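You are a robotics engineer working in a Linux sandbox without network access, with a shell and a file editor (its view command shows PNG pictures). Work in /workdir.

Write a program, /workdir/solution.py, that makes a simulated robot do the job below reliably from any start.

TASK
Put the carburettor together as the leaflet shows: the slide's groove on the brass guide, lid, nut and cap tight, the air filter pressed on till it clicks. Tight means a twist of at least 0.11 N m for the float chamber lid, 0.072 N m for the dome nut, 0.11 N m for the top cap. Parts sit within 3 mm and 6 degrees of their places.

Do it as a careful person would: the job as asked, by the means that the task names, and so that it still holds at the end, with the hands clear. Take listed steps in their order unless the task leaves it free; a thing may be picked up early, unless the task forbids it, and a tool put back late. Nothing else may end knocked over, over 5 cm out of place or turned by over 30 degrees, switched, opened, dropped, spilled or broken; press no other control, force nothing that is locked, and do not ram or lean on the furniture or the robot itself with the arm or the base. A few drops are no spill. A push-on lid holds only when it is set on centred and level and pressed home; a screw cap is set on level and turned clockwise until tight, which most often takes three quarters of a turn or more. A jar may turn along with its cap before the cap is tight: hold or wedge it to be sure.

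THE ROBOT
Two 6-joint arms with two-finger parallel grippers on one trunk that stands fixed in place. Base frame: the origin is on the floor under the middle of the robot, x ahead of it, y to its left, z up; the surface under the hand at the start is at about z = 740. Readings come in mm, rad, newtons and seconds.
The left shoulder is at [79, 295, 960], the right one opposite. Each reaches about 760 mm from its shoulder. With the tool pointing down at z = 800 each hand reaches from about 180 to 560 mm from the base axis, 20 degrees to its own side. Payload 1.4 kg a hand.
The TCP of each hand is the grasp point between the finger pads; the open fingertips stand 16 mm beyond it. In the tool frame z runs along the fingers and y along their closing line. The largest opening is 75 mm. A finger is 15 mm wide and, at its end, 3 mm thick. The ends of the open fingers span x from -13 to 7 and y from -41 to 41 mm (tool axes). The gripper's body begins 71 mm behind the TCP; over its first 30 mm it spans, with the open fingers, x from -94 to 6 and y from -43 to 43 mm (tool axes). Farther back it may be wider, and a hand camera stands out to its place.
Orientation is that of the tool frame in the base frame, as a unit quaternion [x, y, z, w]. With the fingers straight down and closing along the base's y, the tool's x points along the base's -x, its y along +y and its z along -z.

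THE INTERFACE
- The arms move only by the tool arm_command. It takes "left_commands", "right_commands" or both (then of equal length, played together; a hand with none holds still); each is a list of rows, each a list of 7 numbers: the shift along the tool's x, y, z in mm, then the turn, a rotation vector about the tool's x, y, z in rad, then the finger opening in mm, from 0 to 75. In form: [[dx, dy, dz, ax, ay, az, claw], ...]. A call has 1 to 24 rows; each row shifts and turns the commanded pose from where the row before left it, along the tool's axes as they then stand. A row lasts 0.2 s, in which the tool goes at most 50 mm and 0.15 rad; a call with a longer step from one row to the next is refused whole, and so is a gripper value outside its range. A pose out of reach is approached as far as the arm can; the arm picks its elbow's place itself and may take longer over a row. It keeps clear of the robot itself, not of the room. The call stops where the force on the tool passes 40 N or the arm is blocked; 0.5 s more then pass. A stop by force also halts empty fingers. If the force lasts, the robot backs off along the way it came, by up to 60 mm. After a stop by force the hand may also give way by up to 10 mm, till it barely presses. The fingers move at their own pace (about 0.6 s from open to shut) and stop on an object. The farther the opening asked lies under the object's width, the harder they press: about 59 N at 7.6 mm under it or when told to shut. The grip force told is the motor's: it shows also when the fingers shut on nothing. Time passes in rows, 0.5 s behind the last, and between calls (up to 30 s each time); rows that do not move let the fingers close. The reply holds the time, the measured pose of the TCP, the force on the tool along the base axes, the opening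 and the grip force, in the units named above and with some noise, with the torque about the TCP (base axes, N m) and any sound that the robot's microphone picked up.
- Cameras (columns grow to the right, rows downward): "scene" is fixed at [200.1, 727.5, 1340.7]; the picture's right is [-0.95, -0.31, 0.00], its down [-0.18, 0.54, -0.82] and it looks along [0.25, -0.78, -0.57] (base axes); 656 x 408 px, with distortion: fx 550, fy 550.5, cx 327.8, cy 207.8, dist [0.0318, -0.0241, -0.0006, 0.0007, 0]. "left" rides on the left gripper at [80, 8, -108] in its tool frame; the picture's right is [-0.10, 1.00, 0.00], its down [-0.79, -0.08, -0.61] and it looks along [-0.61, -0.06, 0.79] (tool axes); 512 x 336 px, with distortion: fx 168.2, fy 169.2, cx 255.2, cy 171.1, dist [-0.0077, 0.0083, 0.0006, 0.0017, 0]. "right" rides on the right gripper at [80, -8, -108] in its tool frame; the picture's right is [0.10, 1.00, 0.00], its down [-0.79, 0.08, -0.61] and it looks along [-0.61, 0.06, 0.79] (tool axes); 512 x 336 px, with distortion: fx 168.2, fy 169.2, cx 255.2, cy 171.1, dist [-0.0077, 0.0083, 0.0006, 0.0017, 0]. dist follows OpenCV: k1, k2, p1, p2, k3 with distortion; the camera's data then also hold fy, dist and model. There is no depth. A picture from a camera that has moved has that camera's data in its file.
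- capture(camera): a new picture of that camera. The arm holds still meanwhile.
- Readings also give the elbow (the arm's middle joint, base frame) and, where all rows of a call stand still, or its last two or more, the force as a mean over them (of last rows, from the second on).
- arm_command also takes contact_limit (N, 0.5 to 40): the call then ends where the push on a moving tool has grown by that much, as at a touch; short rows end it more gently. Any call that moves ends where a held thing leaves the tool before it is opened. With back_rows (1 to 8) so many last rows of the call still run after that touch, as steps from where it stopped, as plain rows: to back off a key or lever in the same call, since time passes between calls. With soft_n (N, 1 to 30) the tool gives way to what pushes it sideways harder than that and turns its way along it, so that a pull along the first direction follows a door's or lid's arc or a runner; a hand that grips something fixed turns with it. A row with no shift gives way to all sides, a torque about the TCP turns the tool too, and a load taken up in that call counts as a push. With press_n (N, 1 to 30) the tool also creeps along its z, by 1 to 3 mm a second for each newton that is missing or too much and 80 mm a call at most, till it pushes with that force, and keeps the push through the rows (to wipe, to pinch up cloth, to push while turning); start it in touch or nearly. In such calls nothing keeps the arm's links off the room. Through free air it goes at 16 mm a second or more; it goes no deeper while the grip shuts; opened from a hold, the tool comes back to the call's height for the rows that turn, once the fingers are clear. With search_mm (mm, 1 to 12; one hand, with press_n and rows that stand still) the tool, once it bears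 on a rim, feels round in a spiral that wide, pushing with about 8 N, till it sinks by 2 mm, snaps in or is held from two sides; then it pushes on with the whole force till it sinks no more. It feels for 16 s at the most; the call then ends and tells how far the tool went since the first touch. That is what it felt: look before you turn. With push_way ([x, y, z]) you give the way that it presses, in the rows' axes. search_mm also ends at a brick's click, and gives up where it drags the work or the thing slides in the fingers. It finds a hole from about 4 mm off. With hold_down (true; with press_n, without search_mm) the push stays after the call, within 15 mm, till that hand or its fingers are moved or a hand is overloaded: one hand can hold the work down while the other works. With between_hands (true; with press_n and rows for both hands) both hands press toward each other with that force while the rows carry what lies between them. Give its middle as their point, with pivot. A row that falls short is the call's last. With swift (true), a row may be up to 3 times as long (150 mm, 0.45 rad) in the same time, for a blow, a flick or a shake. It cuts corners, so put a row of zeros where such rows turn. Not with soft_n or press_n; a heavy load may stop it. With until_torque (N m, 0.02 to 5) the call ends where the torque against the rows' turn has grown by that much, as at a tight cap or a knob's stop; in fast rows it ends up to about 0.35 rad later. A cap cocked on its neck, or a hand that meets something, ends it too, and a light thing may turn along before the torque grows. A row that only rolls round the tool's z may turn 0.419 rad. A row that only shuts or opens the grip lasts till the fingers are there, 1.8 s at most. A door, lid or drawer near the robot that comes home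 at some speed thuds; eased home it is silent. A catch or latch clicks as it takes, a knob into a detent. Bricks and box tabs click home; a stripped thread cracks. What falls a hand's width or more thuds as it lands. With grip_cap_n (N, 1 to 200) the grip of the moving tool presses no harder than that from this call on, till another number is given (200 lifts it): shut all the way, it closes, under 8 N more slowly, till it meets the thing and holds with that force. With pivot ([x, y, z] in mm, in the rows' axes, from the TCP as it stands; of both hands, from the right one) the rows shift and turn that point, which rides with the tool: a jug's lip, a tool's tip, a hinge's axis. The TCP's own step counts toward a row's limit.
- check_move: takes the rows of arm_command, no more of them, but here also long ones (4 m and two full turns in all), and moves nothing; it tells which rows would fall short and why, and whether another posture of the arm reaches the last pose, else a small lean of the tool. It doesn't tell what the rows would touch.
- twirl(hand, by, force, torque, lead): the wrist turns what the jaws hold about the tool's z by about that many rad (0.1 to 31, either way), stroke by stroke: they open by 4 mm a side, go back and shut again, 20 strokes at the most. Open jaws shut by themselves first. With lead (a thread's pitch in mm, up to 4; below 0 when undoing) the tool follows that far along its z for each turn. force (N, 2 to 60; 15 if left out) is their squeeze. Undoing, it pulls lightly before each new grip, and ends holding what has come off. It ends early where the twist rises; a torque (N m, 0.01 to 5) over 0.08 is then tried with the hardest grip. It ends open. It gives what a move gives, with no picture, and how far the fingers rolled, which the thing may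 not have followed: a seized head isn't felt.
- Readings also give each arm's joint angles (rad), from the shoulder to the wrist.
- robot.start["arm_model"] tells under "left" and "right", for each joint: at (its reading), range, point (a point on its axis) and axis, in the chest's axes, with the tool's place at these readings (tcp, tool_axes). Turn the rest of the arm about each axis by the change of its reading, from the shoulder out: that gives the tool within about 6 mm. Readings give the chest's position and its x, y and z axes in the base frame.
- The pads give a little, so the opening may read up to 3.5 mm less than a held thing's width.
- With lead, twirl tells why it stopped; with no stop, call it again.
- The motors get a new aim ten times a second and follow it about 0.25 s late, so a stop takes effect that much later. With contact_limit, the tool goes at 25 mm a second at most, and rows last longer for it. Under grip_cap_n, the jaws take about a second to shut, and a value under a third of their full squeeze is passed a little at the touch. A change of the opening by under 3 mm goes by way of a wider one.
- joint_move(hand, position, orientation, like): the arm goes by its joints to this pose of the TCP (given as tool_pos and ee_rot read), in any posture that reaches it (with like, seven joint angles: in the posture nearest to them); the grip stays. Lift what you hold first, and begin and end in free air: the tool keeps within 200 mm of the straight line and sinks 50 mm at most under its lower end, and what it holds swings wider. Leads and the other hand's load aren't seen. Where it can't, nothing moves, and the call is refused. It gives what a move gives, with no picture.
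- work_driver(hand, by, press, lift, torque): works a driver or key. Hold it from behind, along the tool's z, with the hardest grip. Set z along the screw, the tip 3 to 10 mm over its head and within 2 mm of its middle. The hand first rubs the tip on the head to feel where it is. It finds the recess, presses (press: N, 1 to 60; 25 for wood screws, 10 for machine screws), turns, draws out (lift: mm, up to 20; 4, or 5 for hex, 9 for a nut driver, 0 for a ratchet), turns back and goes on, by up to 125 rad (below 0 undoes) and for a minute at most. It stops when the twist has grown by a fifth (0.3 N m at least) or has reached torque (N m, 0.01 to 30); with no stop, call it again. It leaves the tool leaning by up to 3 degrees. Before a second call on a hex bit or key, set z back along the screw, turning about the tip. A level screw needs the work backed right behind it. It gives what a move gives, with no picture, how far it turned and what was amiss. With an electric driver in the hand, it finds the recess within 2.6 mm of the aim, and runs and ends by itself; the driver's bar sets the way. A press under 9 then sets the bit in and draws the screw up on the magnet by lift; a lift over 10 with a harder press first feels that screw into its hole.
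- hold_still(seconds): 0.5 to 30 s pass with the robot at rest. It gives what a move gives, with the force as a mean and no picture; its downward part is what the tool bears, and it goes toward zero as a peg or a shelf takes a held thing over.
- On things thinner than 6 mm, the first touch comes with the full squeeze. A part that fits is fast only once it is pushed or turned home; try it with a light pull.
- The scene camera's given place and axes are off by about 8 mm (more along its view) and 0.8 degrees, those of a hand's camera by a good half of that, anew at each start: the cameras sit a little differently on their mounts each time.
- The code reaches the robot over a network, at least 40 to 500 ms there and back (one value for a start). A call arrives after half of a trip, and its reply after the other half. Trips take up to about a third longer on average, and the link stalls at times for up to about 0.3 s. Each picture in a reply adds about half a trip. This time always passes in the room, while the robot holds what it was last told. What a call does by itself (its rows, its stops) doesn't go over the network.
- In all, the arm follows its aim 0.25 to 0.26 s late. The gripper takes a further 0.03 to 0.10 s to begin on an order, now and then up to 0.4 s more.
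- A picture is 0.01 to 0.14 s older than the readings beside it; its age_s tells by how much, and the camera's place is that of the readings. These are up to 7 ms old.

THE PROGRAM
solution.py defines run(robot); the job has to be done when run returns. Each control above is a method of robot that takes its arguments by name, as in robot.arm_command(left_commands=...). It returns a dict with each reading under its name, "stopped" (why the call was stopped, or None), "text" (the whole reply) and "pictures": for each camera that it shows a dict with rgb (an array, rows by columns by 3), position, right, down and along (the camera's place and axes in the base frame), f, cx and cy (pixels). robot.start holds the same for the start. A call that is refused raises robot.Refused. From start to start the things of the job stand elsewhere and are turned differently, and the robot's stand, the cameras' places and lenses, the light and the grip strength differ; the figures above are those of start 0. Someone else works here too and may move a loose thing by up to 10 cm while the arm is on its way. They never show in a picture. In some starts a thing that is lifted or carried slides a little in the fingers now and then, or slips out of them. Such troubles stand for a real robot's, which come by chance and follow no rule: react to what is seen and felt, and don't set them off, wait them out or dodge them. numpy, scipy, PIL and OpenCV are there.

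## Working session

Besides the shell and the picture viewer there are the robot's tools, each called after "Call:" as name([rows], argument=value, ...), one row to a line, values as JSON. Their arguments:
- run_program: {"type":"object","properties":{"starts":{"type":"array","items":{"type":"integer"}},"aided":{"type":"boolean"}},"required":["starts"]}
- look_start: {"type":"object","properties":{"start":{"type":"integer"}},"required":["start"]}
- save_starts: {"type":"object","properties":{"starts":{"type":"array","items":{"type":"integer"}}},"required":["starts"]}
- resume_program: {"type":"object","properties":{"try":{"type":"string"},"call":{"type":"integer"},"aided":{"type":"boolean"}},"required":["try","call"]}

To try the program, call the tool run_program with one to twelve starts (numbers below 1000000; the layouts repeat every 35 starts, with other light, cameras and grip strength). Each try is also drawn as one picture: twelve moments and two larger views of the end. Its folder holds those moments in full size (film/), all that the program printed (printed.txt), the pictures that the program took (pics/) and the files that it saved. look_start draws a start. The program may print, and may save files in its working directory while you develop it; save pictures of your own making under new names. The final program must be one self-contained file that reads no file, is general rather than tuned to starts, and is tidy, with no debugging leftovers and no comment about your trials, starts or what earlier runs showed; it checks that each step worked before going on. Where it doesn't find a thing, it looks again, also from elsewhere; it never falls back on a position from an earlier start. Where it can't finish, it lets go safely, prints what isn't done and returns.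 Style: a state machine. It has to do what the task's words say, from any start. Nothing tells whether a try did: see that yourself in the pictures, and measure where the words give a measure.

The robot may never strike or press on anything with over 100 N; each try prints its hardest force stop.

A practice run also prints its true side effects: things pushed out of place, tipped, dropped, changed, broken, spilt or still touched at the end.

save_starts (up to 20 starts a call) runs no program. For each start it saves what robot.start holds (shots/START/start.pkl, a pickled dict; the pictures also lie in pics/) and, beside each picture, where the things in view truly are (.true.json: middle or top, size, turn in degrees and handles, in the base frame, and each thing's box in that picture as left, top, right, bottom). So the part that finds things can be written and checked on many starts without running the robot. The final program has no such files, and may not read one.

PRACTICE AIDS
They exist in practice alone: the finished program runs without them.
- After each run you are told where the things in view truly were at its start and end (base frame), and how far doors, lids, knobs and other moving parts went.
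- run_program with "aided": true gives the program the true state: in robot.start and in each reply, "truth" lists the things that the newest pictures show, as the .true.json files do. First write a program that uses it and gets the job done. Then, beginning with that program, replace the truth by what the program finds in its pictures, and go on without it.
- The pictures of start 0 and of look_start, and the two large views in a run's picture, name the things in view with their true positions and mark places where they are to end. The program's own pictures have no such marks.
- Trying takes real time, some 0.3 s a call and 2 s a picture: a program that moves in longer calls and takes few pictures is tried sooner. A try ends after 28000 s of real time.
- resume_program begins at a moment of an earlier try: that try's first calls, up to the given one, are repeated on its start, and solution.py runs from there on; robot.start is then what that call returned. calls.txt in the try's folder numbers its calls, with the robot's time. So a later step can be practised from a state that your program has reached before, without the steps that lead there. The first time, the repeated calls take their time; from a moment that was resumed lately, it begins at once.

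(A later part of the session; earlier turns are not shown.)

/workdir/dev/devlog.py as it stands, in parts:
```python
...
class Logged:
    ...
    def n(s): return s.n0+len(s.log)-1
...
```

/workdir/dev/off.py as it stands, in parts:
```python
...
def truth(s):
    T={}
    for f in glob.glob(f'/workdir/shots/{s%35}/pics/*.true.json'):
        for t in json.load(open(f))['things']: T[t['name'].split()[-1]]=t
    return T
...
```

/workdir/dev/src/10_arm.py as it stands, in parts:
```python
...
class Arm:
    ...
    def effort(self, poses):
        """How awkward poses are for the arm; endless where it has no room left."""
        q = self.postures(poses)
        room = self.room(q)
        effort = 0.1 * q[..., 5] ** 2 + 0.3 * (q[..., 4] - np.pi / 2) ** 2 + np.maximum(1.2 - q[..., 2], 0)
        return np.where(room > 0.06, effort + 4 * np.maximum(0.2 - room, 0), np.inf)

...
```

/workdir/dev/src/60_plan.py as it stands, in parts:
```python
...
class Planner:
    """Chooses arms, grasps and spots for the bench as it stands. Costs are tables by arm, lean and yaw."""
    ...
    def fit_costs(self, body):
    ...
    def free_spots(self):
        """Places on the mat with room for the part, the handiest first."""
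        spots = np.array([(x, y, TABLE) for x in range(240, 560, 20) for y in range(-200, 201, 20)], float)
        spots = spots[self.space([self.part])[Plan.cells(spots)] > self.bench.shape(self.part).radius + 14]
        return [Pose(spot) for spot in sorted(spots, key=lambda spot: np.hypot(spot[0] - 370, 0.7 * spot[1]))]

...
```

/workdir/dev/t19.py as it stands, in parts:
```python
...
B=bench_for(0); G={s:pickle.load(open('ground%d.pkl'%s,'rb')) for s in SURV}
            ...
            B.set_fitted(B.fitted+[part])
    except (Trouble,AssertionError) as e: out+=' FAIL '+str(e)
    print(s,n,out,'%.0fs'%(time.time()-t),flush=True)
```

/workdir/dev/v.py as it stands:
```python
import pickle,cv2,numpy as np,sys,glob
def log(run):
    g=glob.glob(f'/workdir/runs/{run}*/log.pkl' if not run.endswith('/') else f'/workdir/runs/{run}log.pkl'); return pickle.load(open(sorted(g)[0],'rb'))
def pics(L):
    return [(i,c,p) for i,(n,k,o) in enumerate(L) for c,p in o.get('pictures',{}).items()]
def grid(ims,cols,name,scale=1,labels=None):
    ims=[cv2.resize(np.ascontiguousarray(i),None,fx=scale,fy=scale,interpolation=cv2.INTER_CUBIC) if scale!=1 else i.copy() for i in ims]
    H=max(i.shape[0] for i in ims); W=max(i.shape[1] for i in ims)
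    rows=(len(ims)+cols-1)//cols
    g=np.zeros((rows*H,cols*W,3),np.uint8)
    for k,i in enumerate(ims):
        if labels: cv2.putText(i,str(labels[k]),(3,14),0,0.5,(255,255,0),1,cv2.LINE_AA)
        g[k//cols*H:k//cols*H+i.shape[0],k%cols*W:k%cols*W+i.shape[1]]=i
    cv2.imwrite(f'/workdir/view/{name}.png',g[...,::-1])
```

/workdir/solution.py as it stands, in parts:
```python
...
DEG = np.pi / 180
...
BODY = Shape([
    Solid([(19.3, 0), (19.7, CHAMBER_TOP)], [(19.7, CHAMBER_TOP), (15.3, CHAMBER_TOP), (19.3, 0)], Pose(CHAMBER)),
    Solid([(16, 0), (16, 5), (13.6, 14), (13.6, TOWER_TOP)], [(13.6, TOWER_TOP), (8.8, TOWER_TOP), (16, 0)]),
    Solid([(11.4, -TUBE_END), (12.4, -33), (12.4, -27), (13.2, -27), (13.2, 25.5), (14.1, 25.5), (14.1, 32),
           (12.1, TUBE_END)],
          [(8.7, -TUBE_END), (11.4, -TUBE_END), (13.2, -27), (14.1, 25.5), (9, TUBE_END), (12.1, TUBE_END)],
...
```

```bash
cd /workdir/dev; cat x.py; echo ------; cat e16.py; echo -----; cat e15.py; echo ----; cat e14.py; cat snaps.py
```

```text
GRIPS={'float':(27.4,27),'lid':(41.6,22),'union':(17.6,18),'nut':(15,17.5),'slide':(17,36),'spring':(12,34),'cap':(33.2,17.5),'filter':(48,28),'body':(27,72)}
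def st(a,tag=''):
    r=a.link.readings; print('   ',tag,'t',r['time'],'p',a.pose.p,'tilt %.1f'%(180-a.pose.tilt/DEG),'F',np.array(a.reading('ft_force')),'T',np.array(a.reading('ft_torque')),'op',a.opening,a.reading('grasp_force'),'lag',((a.aim-a.q)*1000).round())
def tru(B,*names):
    for t in B.link.robot.log[-1][2].get('truth',[]) or []:
        if t['name'].split()[-1] in names: print('      TRUE',t['name'],t['centre'],t['yaw'],t['tilt'],t['foot_top_z'])
def pick(B,a,n,yaw,force=20,lean=0,h=None):
    w,h0=GRIPS[n]; h=h or h0; sp=LEVEL_TURNED if n in('body','union') else LEVEL
    G=lambda:Pose(B.places[n].p+UP*h,tool_axes(yaw,lean)); sc=[(SHAPES[m],P) for m,P in B.places.items() if m!=n]
    back=unit((a.base-G().p)*[1,1,0]); k=next(k for k in range(0,100,5) if a.solve(G().raised(100).shifted(k*back),a.seed_for(G()),.2) is not None)
    B.go(a,G().raised(100).shifted(k*back),min(75,w+24)); a.glide(G().raised(50),12); v=B.look(a)
    P,sh=refine([v],SHAPES[n],B.places[n],sp,screens=sc); print('pick',n,v.located,P.p-B.places[n].p,'%.2f'%sh); B.places[n]=P
    a.glide(G()); a.trim(G(),(1,1,1.5,1.5,1.5,5),tries=3); v=B.look(a); st(a,'at')
    P,sh=refine([v],SHAPES[n],P,sp,screens=sc); print('  down',v.located,P.p-B.places[n].p,'%.2f'%sh,'in tool',(v.tool.inverse()@P).p); snap(v,P.p+UP*15,[(SHAPES[n],P)],n+' open')
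    a.grip(0,grip_cap_n=force); st(a,'shut'); v=B.look(a)
    P,sh=refine([v],SHAPES[n],P,sp,screens=sc); H=v.tool.inverse()@P; print('  shut',v.located,'%.2f'%sh,H.p)
    a.glide(a.pose.raised(25),5); a.glide(a.pose.raised(max(860-a.pose.p[2],10)).shifted(k*back),15); v=B.look(a)
    H.p[1]=0; P,s_=best_shift([v],SHAPES[n],v.tool@H,np.arange(-5,5.1,.5)[:,None]*v.tool.R[:,0])
    P,sh=refine([v],SHAPES[n],P,(3,.3,0,0,0,0),axes=v.tool.R); H2=v.tool.inverse()@P; print('  up',v.located,'%.2f'%sh,H.step_to(H2)); snap(v,P.p+UP*15,[(SHAPES[n],P)],n+' held'); st(a,'up')
    B.places.pop(n); return H2
def over(B,a,n,H,target,yaw,gap=4,off=(0,0,0)):
    R=tool_axes(yaw); G=lambda:Pose(B.places['body'](target)+off-R@H.p,R)
    B.go(a,G().raised(55)); v=B.look(a)
    P,sh=refine([v],BODY,B.places['body'],LEVEL_TURNED,screens=[(SHAPES[n],v.tool@H)]); print('over',v.located,B.places['body'].step_to(P),'%.2f'%sh); B.places['body']=P
    a.glide(G().raised(gap),8); v=B.look(a)
    P,sh=refine([v],BODY,B.places['body'],LEVEL_TURNED,screens=[(SHAPES[n],v.tool@H)]); print('  low',v.located,B.places['body'].step_to(P),'%.2f'%sh); B.places['body']=P
    ok=a.trim(G().raised(gap),(.5,.5,2,1.2,1.2,8),H.p,tries=5); print('  trim',ok,a.miss(G(),H.p))
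    snap(v,P(target),[(BODY,P),(SHAPES[n],v.tool@H)],n+' over'); return G()
def peek(B,a,X,label,things=(),names=()):
    v=B.look(a); snap(v,X,things,label); tru(B,*names); return v
def arc(a,centre,angle,step=.11):
    P=a.pose; q=a.q; n=int(abs(angle)/step)+1; path=[]
    for i in range(1,n+1):
        q=a.solve(P.turned_about(centre,UP*angle*i/n),q,0); path.append(q)
    return path
def rebody(B,a,screens=(),things=(),label=''):
    v=B.look(a); P0=B.places['body']; best=(-1,None)
    for d in np.arange(-100,31,4):
        Q=P0.turned_about(B.axis(),UP*d*DEG); Q,sc=best_shift([v],BODY,Q,level_shifts(6,1.5),screens=[(s,Q@p) for s,p in screens])
        if sc>best[0]: best=(sc,Q)
    P,sh=refine([v],BODY,best[1],LEVEL_TURNED,screens=[(s,best[1]@p) for s,p in screens]); B.places['body']=P
    print('  body',v.located,'sh %.2f'%sh,P.p,'yaw %.1f'%(P.yaw/DEG)); snap(v,B.axis()+UP*50,[(BODY,P)]+[(s,P@p) for s,p in screens],label); return v
def strokes(B,a,n,at,z,y0,y1,forces,w,grip=40,first=True):
    B.axis=lambda:B.places["body"](at*[1,1,0])
    for F in forces:
        c=B.axis(); S=Pose(c+UP*z,tool_axes(B.places['body'].yaw+y0*DEG))
        if not first:
            a.follow(arc(a,c,wrap(S.yaw-a.pose.yaw) if 0 else (S.yaw-a.pose.yaw+.5)%(2*np.pi)-.5,.125)); a.trim(S,(1,1,1.5,1.5,1.5,8),tries=3); print('  miss',a.miss(S)); a.relax(); a.grip(0,grip_cap_n=grip)
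        first=False; q=a.q; pt=a.pose.inverse()(c+UP*at[2]); f=-UP*F
        path=[q]*3+arc(a,c,-(y0-y1)*DEG); a.push(path,[f/3,2*f/3]+[f]*(len(path)-2),pt)
        print('F',F,'lag beyond strain',((a.aim-a.q-a.strain(a.q,f,pt))*1000).round()); a.relax()
        a.grip(w+9); rebody(B,a,[(SHAPES[n],Pose(at))],label=n); tru(B,n,'body')
    del B.axis
def skin(shape):
    out=[]
    for s in shape.solids:
        for i in range(len(s.radii)-1):
            for t in np.linspace(0,1,int(np.hypot(s.radii[i+1]-s.radii[i],s.heights[i+1]-s.heights[i])/4)+2):
                r=s.radii[i]+t*(s.radii[i+1]-s.radii[i]); h=s.heights[i]+t*(s.heights[i+1]-s.heights[i]); a=np.linspace(0,2*np.pi,int(1.6*r)+3)
                out.append(s.at(np.c_[r*np.cos(a),r*np.sin(a),0*a+h]))
    return np.vstack(out)
def best_yaw(B,a,n,yaws,op,skip=()):
    w,h=GRIPS[n]; pts=np.vstack([P(skin(SHAPES[m])) for m,P in B.places.items() if m!=n and m not in skip]); out=[]
    for y in yaws:
        G=Pose(B.places[n].p+UP*h,tool_axes(y*DEG))
        if a.solve(G,a.seed_for(G)) is not None: out.append((round(min(Hand(G.raised(d),op).clearance(pts) for d in(0,10,20,40)),1),y))
    print(n,'yaws',out); return max(out)[1]*DEG
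def turns(B,a,n,at,z,y0,y1,forces,w,grip=40,first=True,things=(),names=()):
    B.axis=lambda:B.places["body"](at*[1,1,0])
    for F in forces:
        c=B.axis(); S=Pose(c+UP*z,tool_axes(y0))
        if not first:
            a.follow(arc(a,c,(S.yaw-a.pose.yaw+.5)%(2*np.pi)-.5,.125)); a.trim(S,(1,1,1.5,1.5,1.5,4),tries=3); m=a.miss(S); a.relax(); a.grip(0,grip_cap_n=grip); print('  miss',m,'op',a.opening,end=' ')
        first=False; q=a.q; pt=a.pose.inverse()(c+UP*at[2]); f=-UP*F
        path=[q]*3+arc(a,c,y1-y0); a.push(path,[f/3,2*f/3]+[f]*(len(path)-2),pt)
        print('F',F,'z %.1f op %.1f'%(a.pose.p[2],a.opening),'lag beyond strain',((a.aim-a.q-a.strain(a.q,f,pt))*1000).round()); a.relax()
        a.grip(w+14); rebody(B,a,things,label=n); tru(B,n,'body',*names)
    del B.axis
def tru(B,*names):
    print('      TRUE',' | '.join('%s %s %.0f t%.0f z%.0f'%(t['name'].split()[-1],t['centre'][:2],t['yaw'],t['tilt'],t['foot_top_z'][0]) for t in B.link.robot.log[-1][2].get('truth',[]) or [] if t['name'].split()[-1] in names))
def lower(a,z,step=4):
    keep=a.bias.copy(),a.friction.copy(); stuck=0; xy=a.pose.p[:2]; R=a.pose.R; zs=[]
    while a.pose.p[2]>z+1 and stuck<2:
        z0=a.pose.p[2]; a.glide(Pose([*xy,max(z0-step,z-1)],R),step/2); a.bias,a.friction=keep[0].copy(),keep[1].copy()
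        stuck=stuck+1 if z0-a.pose.p[2]<1 else 0; zs.append(a.pose.p[2])
    print('   lower',np.array(zs),'xy',a.pose.p[:2]-xy,'F',np.array(a.reading('ft_force')))
def find_body(B,a,guess,screens=()):
    v=B.look(a); P,s=best_shift([v],BODY,guess,level_shifts(12,1.2)); P,sh=refine([v],BODY,P,LEVEL_TURNED,screens=[(s,P@p) for s,p in screens]); B.places['body']=P; print('body',P.p,P.yaw/DEG,sh); snap(v,P.p+UP*50,[(BODY,P)],'body')
def lag6(a): return (a.aim-a.motors)[5]*1000
def together(B,aims):
    rows={a.side+'_commands':a.rows_to(A,a.claw) for a,A in aims.items()}; n=max(map(len,rows.values()))
    for a,A in aims.items(): r=rows[a.side+'_commands']; r+=[[0]*6+[a.claw]]*(n-len(r)); a.aim=A[-1]
    return B.link.call('arm_command',**rows)
------
exec(open('/workdir/dev/x.py').read())
def main(robot):
    B=restore(robot,'/workdir/runs/030_start0/ck_braced.pkl'); L,R=B.arms; H=B.H; S=SHAPES['filter']
    v=B.look(R); P,sh=refine([v],S,v.tool@H,(3,.3,3,0,6,0),axes=v.tool.R); H=v.tool.inverse()@P; print('H',H.p,turn_vector(H.R),sh,P([0,0,14])); tru(B,'filter')
    def goal(gap):
        P=B.places['body']; T=tool_axes(P.yaw-np.pi/2,-40*DEG); ax=T@H.R[:,2]; c=np.cross(ax,-P.R[:,1]); T=turn(c)@T
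        return Pose(P([0,-TUBE_END-gap,TUBE_HEIGHT])-T@H.p,T)
    th=[(SHAPES['lid'],Pose(CHAMBER+[0,0,45])),(SHAPES['cap'],Pose([0,0,70]))]
    B.go(R,goal(30).raised(50)); R.glide(goal(20),8)
    def see(label):
        v=B.look(R); P0=B.places['body']; P,sh=refine([v],BODY,P0,LEVEL_TURNED,screens=[(S,v.tool@H)]+[(s,P0@p) for s,p in th]); B.places['body']=P
        print(label,v.located,P0.step_to(P),'%.2f'%sh,'filter in body',(P.inverse()@v.tool@H).p,P.R.T@v.tool.R@H.R[:,2]); snap(v,P([0,-34,33]),[(BODY,P),(S,v.tool@H)],label); tru(B,'filter','body')
    see('far'); R.glide(goal(4),4); see('near'); print(R.trim(goal(4),(1,1,.6,1.5,1.5,1.5),H.p,tries=5)); see('trimmed')
    checkpoint(B,'filternear')
    R.glide(goal(-8),3); see('touch')
    P=B.places['body']; d=P.R[:,1]; ptL=L.pose.inverse()(P([0,26,TUBE_HEIGHT])); qL,qR=L.q,R.q; last=0
    for F in(5,10,15,20,25):
        Fs=list(np.linspace(last,F,5)[1:])+[F]; last=F
        together(B,{R:[qR+R.bias+R.strain(qR,d*f,H.p) for f in Fs],L:[qL+L.bias+L.strain(qL,-d*f,ptL) for f in Fs]})
        print('F',F,R.reading('ft_force'),L.reading('ft_force'),P.inverse()(R.pose(H.p)),P.inverse()(L.pose(ptL)),B.link.sounds)
        if B.link.sounds: break
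    see('pushed')
    qL,qR=L.q,R.q; together(B,{R:list(np.linspace(R.aim,qR+R.bias,6)[1:]),L:list(np.linspace(L.aim,qL+L.bias,6)[1:])}); see('relaxed')
    R.grip(66); R.glide(R.pose.shifted(-R.pose.R[:,2]*50),8); L.grip(40); L.glide(L.pose.shifted(-L.pose.R[:,2]*60),8); see('free')
    checkpoint(B,'done')
-----
exec(open('/workdir/dev/x.py').read())
def main(robot):
    B=restore(robot,'/workdir/runs/027_start0/ck_cap.pkl'); L,R=B.arms; a=L
    th=[(SHAPES['lid'],Pose(CHAMBER+[0,0,45])),(SHAPES['cap'],Pose([0,0,70]))]
    find_body(B,L,standing(424,81,119*DEG),th)
    c=B.places['body'].p; S=Pose(c+UP*87.5,tool_axes(35*DEG))
    a.follow(arc(a,c,95*DEG,.125)); a.trim(S,(1,1,1.5,1.5,1.5,8),tries=3); a.relax(); a.grip(0,grip_cap_n=55)
    HB=a.pose.inverse()@B.places['body']
    a.glide(a.pose.raised(45),6); st(a,'lifted'); B.look(a); tru(B,'body')
    G=standing(375,85,25*DEG)@HB.inverse(); a.glide(G.raised(45),10); a.glide(G.raised(6),6); lower(a,G.p[2]-2); a.relax(); a.grip(55); a.glide(a.pose.raised(40),10)
    find_body(B,L,standing(375,85,25*DEG),th); tru(B,'body','filter')
    B.go(L,Pose([330,200,900],tool_axes(-65*DEG,20*DEG)))
    B.places['filter']=standing(429,3); GRIPS['filter']=(48,22)
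    for n in('cap','spring','slide','nut'): B.places.pop(n,0)
    H=pick(B,R,'filter',20*DEG,force=50,lean=50*DEG); print(H.p,turn_vector(H.R))
    B.H=H; B.go(R,Pose([410,-50,880],tool_axes(-20*DEG,0))); checkpoint(B,'filterheld')
    P=B.places['body']; T=tool_axes(P.yaw-np.pi/2,30*DEG); G=Pose(P([0,26,TUBE_HEIGHT])-T@[-2,0,4],T)
    pts=np.vstack([P(skin(BODY))]+[(P@p)(skin(s)) for s,p in th]); print('clear',Hand(G,42).clearance(pts))
    B.go(L,G.shifted(-T[:,2]*70),42); L.glide(G.shifted(-T[:,2]*25),8); find_body(B,L,P,th); P=B.places['body']; G=Pose(P([0,26,TUBE_HEIGHT])-T@[-2,0,4],T)
    L.glide(G,5); L.trim(G,(1,1,1.5,1.5,1.5,2),tries=4); L.relax(); L.grip(0,grip_cap_n=55); st(L,'braced'); find_body(B,L,P,th); tru(B,'body')
    checkpoint(B,'braced')
----
exec(open('/workdir/dev/x.py').read())
def main(robot):
    B=restore(robot,'/workdir/runs/027_start0/ck_cap.pkl'); L,R=B.arms; a=L
    th=[(SHAPES['lid'],Pose(CHAMBER+[0,0,45])),(SHAPES['cap'],Pose([0,0,70]))]
    find_body(B,L,standing(424,81,119*DEG),th)
    c=B.places['body'].p; S=Pose(c+UP*87.5,tool_axes(35*DEG))
    a.follow(arc(a,c,120*DEG,.125)); print('free ccw',lag6(a)); a.follow(arc(a,c,-25*DEG,.08),rest=0); print('free cw',lag6(a),a.reading('ft_torque'))
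    a.trim(S,(1,1,1.5,1.5,1.5,8),tries=3); a.relax(); a.grip(0,grip_cap_n=55)
    pt=a.pose.inverse()(B.places['body']([-20,0,73])); ax=a.pose.inverse()(B.places['body']([-15,0,73]))
    for F in(10,14,20,26,30):
        q=a.q; f=-UP*F; c=a.pose(ax)
        path=[q]*3+arc(a,c,-25*DEG,.08); a.push(path,[f/3,2*f/3]+[f]*(len(path)-2),pt,rest=0)
        print('F',F,'lag beyond strain',((a.aim-a.q-a.strain(a.q,f,pt))*1000).round(),a.reading('ft_force'),a.reading('ft_torque'),a.pose.p,'%.1f'%(180-a.pose.tilt/DEG),end=' ')
        robot.hold_still(seconds=1); B.link.readings=robot.log[-1][2]; print('later',((a.aim-a.q-a.strain(a.q,f,pt))*1000).round()); a.relax(); B.look(a); tru(B,'body','cap')
import sys,glob,cv2; sys.path.insert(0,'/workdir/dev')
from v import grid
fs=sorted(glob.glob(f'/workdir/runs/{sys.argv[1]}/snap*.jpg'))
if len(sys.argv)>2: fs=[fs[i] for i in eval('np.r_[%s]'%sys.argv[2],{'np':__import__('numpy')}) if i<len(fs)]
print(len(fs)); grid([cv2.imread(f)[...,::-1] for f in fs[:16]],4,'a')
```

```bash
cd /workdir/dev; timeout 550 python t19.py 'range(0,35)' 2>&1 | tail -40
```

```text
0 11  flo:L0 lid:L0/90 uni:L0 nut:L0/120 sli:L0 (spr R0) spr:L0 (cap R20) cap:L0/120 (bod L0 330,180/150) fil:L50 1s
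1 9  (flo L0) flo:R0 (bod R0 320,-10/-180) lid:R0/90 uni:R20 nut:R0/120 sli:R0 spr:R0 cap:R0/120 FAIL there is no spot for the body 3s
2 9  flo:R20 (lid R0) lid:L0/45 uni:R20 nut:L0/120 sli:L0 spr:L0 cap:L0/120 fil:L50 1s
3 10  flo:R20 (bod R20 290,60/165) lid:L0/90 uni:R0 nut:L0/120 sli:R0 spr:L0 cap:L0/120 (bod L0 310,120/135) fil:L50 1s
4 10  flo:L20 (bod R0 290,-30/-165) lid:R0/90 uni:L0 nut:R0/120 sli:L0 spr:L0 cap:R0/120 (bod L0 300,170/150) fil:L50 1s
5 10  flo:R20 lid:R0/90 uni:R0 nut:R0/120 (sli R35) sli:R0 spr:R0 cap:R0/120 (bod R0 390,-170/29) fil:R50 1s
6 11  flo:R20 (bod R20 290,30/165) lid:L0/90 (uni L20) uni:R0 nut:R0/120 sli:R0 spr:R0 cap:R0/120 (bod L0 310,120/135) fil:L50 1s
7 12  flo:L20 (bod L0 380,180/165) lid:L0/90 (uni R0) uni:L0 (nut L35) nut:L0/120 sli:L0 spr:L20 cap:L0/120 (bod L0 370,150/150) fil:L50 1s
8 12  flo:L20 (lid R20) lid:L0/90 (uni L20) uni:R0 (nut L35) nut:L0/120 sli:L0 spr:L0 cap:L0/120 (bod L0 350,180/150) fil:L50 2s
9 13  flo:R0 (bod R0 400,-180/-165) lid:R0/90 (uni R50) uni:R0 nut:R0/120 (sli R35) sli:R0 spr:R20 (cap R20) cap:R0/120 (bod R0 420,-130/30) fil:R50 1s
10 10  (bod R35 360,150/90) flo:L0 lid:L0/90 uni:L0 nut:L0/120 sli:L0 spr:L0 cap:L0/120 (bod L0 360,170/150) fil:L50 1s
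11 2  flo:R20 lid:L0/90 FAIL no arm can bring the union to the body 2s
12 10  flo:L0 (bod L0 310,-10/-165) lid:R0/90 uni:L0 nut:R0/120 sli:L0 spr:R0 cap:R0/120 (bod L0 320,50/135) fil:L50 1s
13 2  flo:R0 lid:L0/90 FAIL no arm can bring the union to the body 2s
14 15  (flo R0) flo:L0 lid:L0/60 (uni R35) uni:L0 (nut R20) nut:L0/120 (sli R20) sli:L0 spr:L0 (cap L20) cap:L0/120 (bod L0 390,110/149) (fil R20) fil:L50 2s
15 11  (bod L20 300,140/150) flo:L0 (lid R0) lid:L0/90 uni:L0 nut:L0/120 sli:L0 spr:L0 cap:L0/120 (bod L0 310,120/135) fil:L50 1s
16 16  (flo L35) flo:R0 (bod R0 390,-160/-165) (lid L0) lid:R0/90 (uni R20) uni:R0 nut:R0/120 (sli L50) sli:R0 (spr R35) spr:R0 (cap L35) cap:R0/120 (bod R0 420,-70/29) fil:R50 3s
17 12  (flo L0) flo:R0 (lid L20) lid:R0/45 uni:R20 nut:R0/120 sli:R0 (spr R35) spr:R0 cap:R0/120 (bod R0 410,-110/30) fil:R50 2s
18 11  flo:R20 (bod R0 290,-20/-165) lid:R0/90 (uni R20) uni:L0 nut:R0/120 sli:R0 spr:R0 cap:R0/120 (bod R0 350,-180/30) fil:R50 2s
19 9  flo:R0 lid:R0/105 uni:R0 nut:R0/120 sli:R20 spr:R0 cap:R0/120 (bod R0 310,40/135) fil:L50 1s
20 13  (flo L50) flo:R0 (bod R0 320,40/165) lid:L0/90 uni:R0 (nut R20) nut:L0/120 sli:L0 spr:L0 (cap L50) cap:L0/120 (bod L0 330,20/135) fil:L50 2s
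21 9  flo:R0 lid:R0/90 uni:R0 nut:R0/120 sli:L0 spr:R0 cap:R0/120 (bod R0 290,-170/30) fil:R50 2s
22 13  (flo L0) flo:R0 (lid L0) lid:R0/45 (uni L0) uni:R0 (nut L35) nut:R0/120 sli:R20 spr:R0 cap:R0/60 (bod R20 390,-90/29) fil:R50 2s
23 16  flo:L20 (bod R0 400,-160/165) (lid R50) lid:R0/90 (uni L20) uni:R0 (bod R0 400,-160/165) (nut R35) nut:R0/120 sli:R20 spr:R0 (bod R0 410,-120/135) (cap L35) cap:R0/120 (bod R20 400,70/149) fil:L50 2s
24 9  flo:R0 (bod R0 310,-130/-135) lid:R0/90 uni:R0 nut:R0/120 sli:R0 spr:R0 cap:R0/120 fil:L50 1s
25 12  flo:L20 lid:L0/90 (uni L50) uni:R0 (nut L35) nut:R0/120 sli:L0 (spr L35) spr:R0 cap:R0/75 (bod L0 360,170/150) fil:L50 1s
26 11  (bod L20 300,39/165) flo:L0 lid:L0/90 (uni L0) uni:L0 nut:L0/120 sli:L0 spr:R0 cap:L0/120 (bod L0 340,180/150) fil:L50 1s
27 10  flo:L0 lid:R0/105 (uni R0) uni:R0 nut:R0/120 sli:L0 spr:R0 cap:R0/120 (bod L0 310,120/135) fil:L50 2s
28 10  (bod L20 290,-20/-165) flo:R0 lid:L0/90 uni:R0 (bod L0 290,20/75) nut:L0/120 sli:L0 spr:R0 cap:R0/120 fil:R50 1s
29 11  flo:L0 (bod L0 290,80/165) lid:L0/90 uni:L0 nut:L0/120 sli:L0 spr:L0 (cap R20) cap:L0/120 (bod L0 350,180/149) fil:L50 1s
30 10  flo:R20 (bod R0 290,30/165) lid:L0/90 uni:L0 nut:R0/120 sli:R0 spr:R0 cap:R0/120 (bod L0 310,120/135) fil:L50 1s
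31 12  (flo L35) flo:R0 (lid L20) lid:R0/90 uni:L20 nut:R0/120 sli:L20 (spr L35) spr:R0 cap:L0/45 (bod L20 350,180/150) fil:L50 1s
32 11  flo:R0 (lid L20) lid:R0/45 uni:L20 nut:R0/75 sli:R20 spr:L20 (bod L20 350,-20/-60) cap:L0/120 (bod L0 350,140/149) fil:L50 2s
33 10  flo:R0 lid:R0/60 uni:L0 nut:R0/120 sli:L20 spr:R20 (bod R20 340,30/44) cap:R0/120 (bod L0 320,80/134) fil:L50 2s
34 11  flo:R0 (bod R0 400,-180/-165) lid:R0/90 uni:R0 nut:R0/120 sli:R0 spr:R0 cap:R0/120 (bod R0 320,-180/29) (fil R0) fil:R50 2s
```

```bash
cd /workdir/dev; python - <<'E'
from off import *
for s in range(35):
    T=truth(s); print(s,' '.join('%s(%d,%d)'%(n[:3],*T[n]['centre'][:2]) for n in ('body','float','lid','union','nut','slide','spring','cap','filter') if n in T), 'yaw',round(T['body']['yaw']))
E
```

```text
0 bod(416,129) flo(384,-61) lid(266,62) uni(295,170) nut(509,177) sli(287,-36) spr(496,-111) cap(523,-29) fil(431,10) yaw 180
1 bod(500,-96) flo(437,164) lid(268,61) uni(377,95) nut(406,6) sli(274,-67) spr(352,-65) cap(311,-204) fil(241,163) yaw -35
2 bod(424,9) flo(524,-130) lid(415,-116) uni(343,-95) nut(274,7) sli(482,162) spr(244,-70) cap(265,94) fil(329,71) yaw -107
3 bod(493,2) flo(292,98) lid(356,157) uni(399,26) nut(455,80) sli(422,-158) spr(461,179) cap(318,-13) fil(273,-132) yaw 76
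4 bod(352,-102) flo(536,24) lid(431,5) uni(346,138) nut(303,75) sli(476,74) spr(490,181) cap(246,82) fil(564,171) yaw -17
5 bod(430,-66) flo(570,-165) lid(363,32) uni(381,95) nut(454,-178) sli(589,4) spr(503,-126) cap(320,-160) fil(520,-4) yaw -79
6 bod(542,-80) flo(389,63) lid(262,138) uni(549,138) nut(445,-135) sli(402,-149) spr(434,-20) cap(355,-68) fil(490,36) yaw 25
7 bod(458,105) flo(551,261) lid(365,83) uni(417,15) nut(594,93) sli(541,153) spr(562,85) cap(416,-36) fil(612,7) yaw 148
8 bod(430,63) flo(418,146) lid(532,-38) uni(519,186) nut(574,47) sli(468,185) spr(288,131) cap(365,153) fil(296,-7) yaw 142
9 bod(414,-138) flo(434,-56) lid(528,-158) uni(557,75) nut(412,23) sli(617,-92) spr(600,-126) cap(611,-229) fil(564,-20) yaw -1
10 bod(589,14) flo(467,206) lid(565,265) uni(469,148) nut(362,55) sli(486,54) spr(342,-24) cap(416,-75) fil(533,133) yaw 1
11 bod(388,-34) flo(550,-98) lid(370,208) uni(547,57) nut(576,160) sli(345,-153) spr(570,-55) cap(448,-132) fil(607,38) yaw -152
12 bod(452,124) flo(529,190) lid(467,24) uni(342,256) nut(264,3) sli(250,-60) spr(276,48) cap(425,-61) fil(317,155) yaw -78
13 bod(259,-84) flo(479,-43) lid(265,136) uni(343,-75) nut(300,-221) sli(428,0) spr(352,-167) cap(398,68) fil(487,-206) yaw 99
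14 bod(489,126) flo(469,-120) lid(478,0) uni(564,46) nut(517,-57) sli(560,-40) spr(422,0) cap(566,140) fil(603,-134) yaw -101
15 bod(530,55) flo(513,166) lid(340,-162) uni(441,122) nut(443,34) sli(414,167) spr(351,-73) cap(314,59) fil(249,-17) yaw 158
16 bod(413,-7) flo(570,21) lid(515,160) uni(342,-159) nut(468,-98) sli(649,49) spr(619,-101) cap(584,78) fil(360,183) yaw 14
17 bod(423,-132) flo(372,162) lid(548,124) uni(488,-43) nut(368,16) sli(346,-137) spr(584,-58) cap(536,-204) fil(468,61) yaw 83
18 bod(485,0) flo(291,-17) lid(266,-178) uni(229,-76) nut(325,-257) sli(422,-195) spr(387,-185) cap(402,-108) fil(518,-192) yaw -96
19 bod(434,-96) flo(188,-20) lid(443,-209) uni(292,-35) nut(191,-127) sli(428,62) spr(250,-133) cap(314,29) fil(330,-118) yaw 165
20 bod(451,-150) flo(699,134) lid(454,96) uni(479,-39) nut(568,-38) sli(324,-89) spr(390,-31) cap(655,36) fil(341,138) yaw 59
21 bod(307,-89) flo(194,3) lid(442,-132) uni(472,-68) nut(204,-149) sli(468,60) spr(255,-205) cap(277,-260) fil(393,-251) yaw -61
22 bod(460,-66) flo(529,202) lid(361,205) uni(422,50) nut(623,64) sli(410,136) spr(381,-119) cap(308,82) fil(604,-40) yaw 98
23 bod(392,-13) flo(557,205) lid(690,-35) uni(547,83) nut(569,15) sli(498,38) spr(374,-105) cap(629,130) fil(487,-95) yaw -99
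24 bod(284,-118) flo(540,-159) lid(297,21) uni(351,100) nut(242,-268) sli(497,-113) spr(357,-262) cap(449,-68) fil(414,-195) yaw -53
25 bod(394,23) flo(506,97) lid(342,118) uni(603,2) nut(557,33) sli(441,210) spr(613,58) cap(567,-111) fil(436,-102) yaw 80
26 bod(542,62) flo(334,235) lid(423,211) uni(359,166) nut(403,128) sli(433,9) spr(440,-119) cap(536,208) fil(365,-88) yaw -133
27 bod(345,-40) flo(439,78) lid(247,148) uni(236,-62) nut(433,-155) sli(334,142) spr(513,-123) cap(451,-3) fil(195,-120) yaw -151
28 bod(500,40) flo(375,-31) lid(363,131) uni(280,85) nut(225,-34) sli(340,60) spr(319,-72) cap(522,-162) fil(404,-139) yaw 153
29 bod(481,56) flo(502,196) lid(356,16) uni(388,209) nut(394,69) sli(368,-52) spr(449,137) cap(562,-26) fil(279,-20) yaw 77
30 bod(498,-68) flo(279,106) lid(205,164) uni(471,86) nut(460,-190) sli(403,-83) spr(282,-190) cap(372,-155) fil(290,-66) yaw -165
31 bod(432,-66) flo(564,6) lid(581,254) uni(513,160) nut(296,-14) sli(544,100) spr(612,44) cap(392,162) fil(447,72) yaw -173
32 bod(437,18) flo(449,-95) lid(517,52) uni(355,-12) nut(360,-102) sli(348,-186) spr(425,95) cap(578,181) fil(542,-62) yaw 103
33 bod(422,-5) flo(276,-193) lid(420,89) uni(361,150) nut(344,-66) sli(472,129) spr(448,-85) cap(465,-145) fil(393,-131) yaw 117
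34 bod(507,-125) flo(437,-179) lid(290,70) uni(319,-136) nut(463,10) sli(427,68) spr(342,55) cap(313,-34) fil(245,-89) yaw 90
```

```bash
cd /workdir/dev; cat > t20.py <<'E'
src=open('t19.py').read().replace("except (Trouble,AssertionError) as e: out+=' FAIL '+str(e)","except (Trouble,AssertionError) as e: out+=' FAIL '+str(e); dbg(part)")
def dbg(part):
    print({p.name:(P.p[:2].round().tolist(),round(P.yaw/DEG)) for p,P in B.places.items()})
    pl=Planner(B,part)
    if part is UNION:
        picks,h=pl.picks(); print('picks',picks[:,:,::12].reshape(2,-1)); print('fits',pl.fit_costs(B.places[BODY])[:,:,::12].reshape(2,-1)); print(len(pl.free_spots()))
        for i,a in enumerate(B.arms): print(a.side,[a.effort(B.places[part]@g)[::12] for g in pl.grasps])
    else:
        pl=Planner(B,BODY); picks,h=pl.picks(); print(picks.min(2))
exec(src)
E
python t20.py '[1,11,13]' 2>&1 | tail -30
```

```text
{'filter': ([257.0, 164.0], -149), 'body': ([338.0, 26.0], 117)}
[[0.   0.4  0.9  1.6 ]
 [0.07 0.4  0.91 1.68]]
1 9  (flo L0) flo:R0 (bod R0 320,-10/-180) lid:R0/90 uni:R20 nut:R0/120 sli:R0 spr:R0 cap:R0/120 FAIL there is no spot for the body 3s
{'body': ([364.0, -33.0], -163), 'filter': ([607.0, 38.0], -1), 'union': ([553.0, 60.0], 30), 'cap': ([448.0, -132.0], -55), 'nut': ([576.0, 160.0], 151), 'slide': ([345.0, -153.0], -41), 'spring': ([570.0, -55.0], 126)}
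picks [[inf inf inf inf inf inf inf inf]
 [inf inf inf inf inf inf inf inf]]
fits [[ inf 1.37  inf 0.92  inf  inf  inf  inf]
 [ inf 0.58  inf 0.73  inf  inf  inf  inf]]
112
left [array([inf, inf]), array([inf, inf]), array([0.41,  inf]), array([0.27,  inf])]
right [array([inf, inf]), array([inf, inf]), array([0.19,  inf]), array([ 0., inf])]
11 2  flo:R20 lid:L0/90 FAIL no arm can bring the union to the body 2s
{'body': ([296.0, -66.0], 61), 'filter': ([495.0, -202.0], -10), 'union': ([351.0, -79.0], -77), 'cap': ([404.0, 73.0], 145), 'nut': ([307.0, -220.0], 150), 'slide': ([435.0, 4.0], -143), 'spring': ([360.0, -164.0], 22)}
picks [[inf inf inf inf inf inf inf inf]
 [inf inf inf inf inf inf inf inf]]
fits [[ inf 0.88  inf 0.9   inf  inf  inf  inf]
 [0.31  inf 0.72  inf  inf  inf  inf  inf]]
109
left [array([0.75,  inf]), array([0.03,  inf]), array([0.04,  inf]), array([0.07,  inf])]
right [array([0.34, 0.12]), array([ inf, 0.17]), array([ inf, 0.27]), array([ inf, 0.41])]
13 2  flo:R0 lid:L0/90 FAIL no arm can bring the union to the body 2s
```

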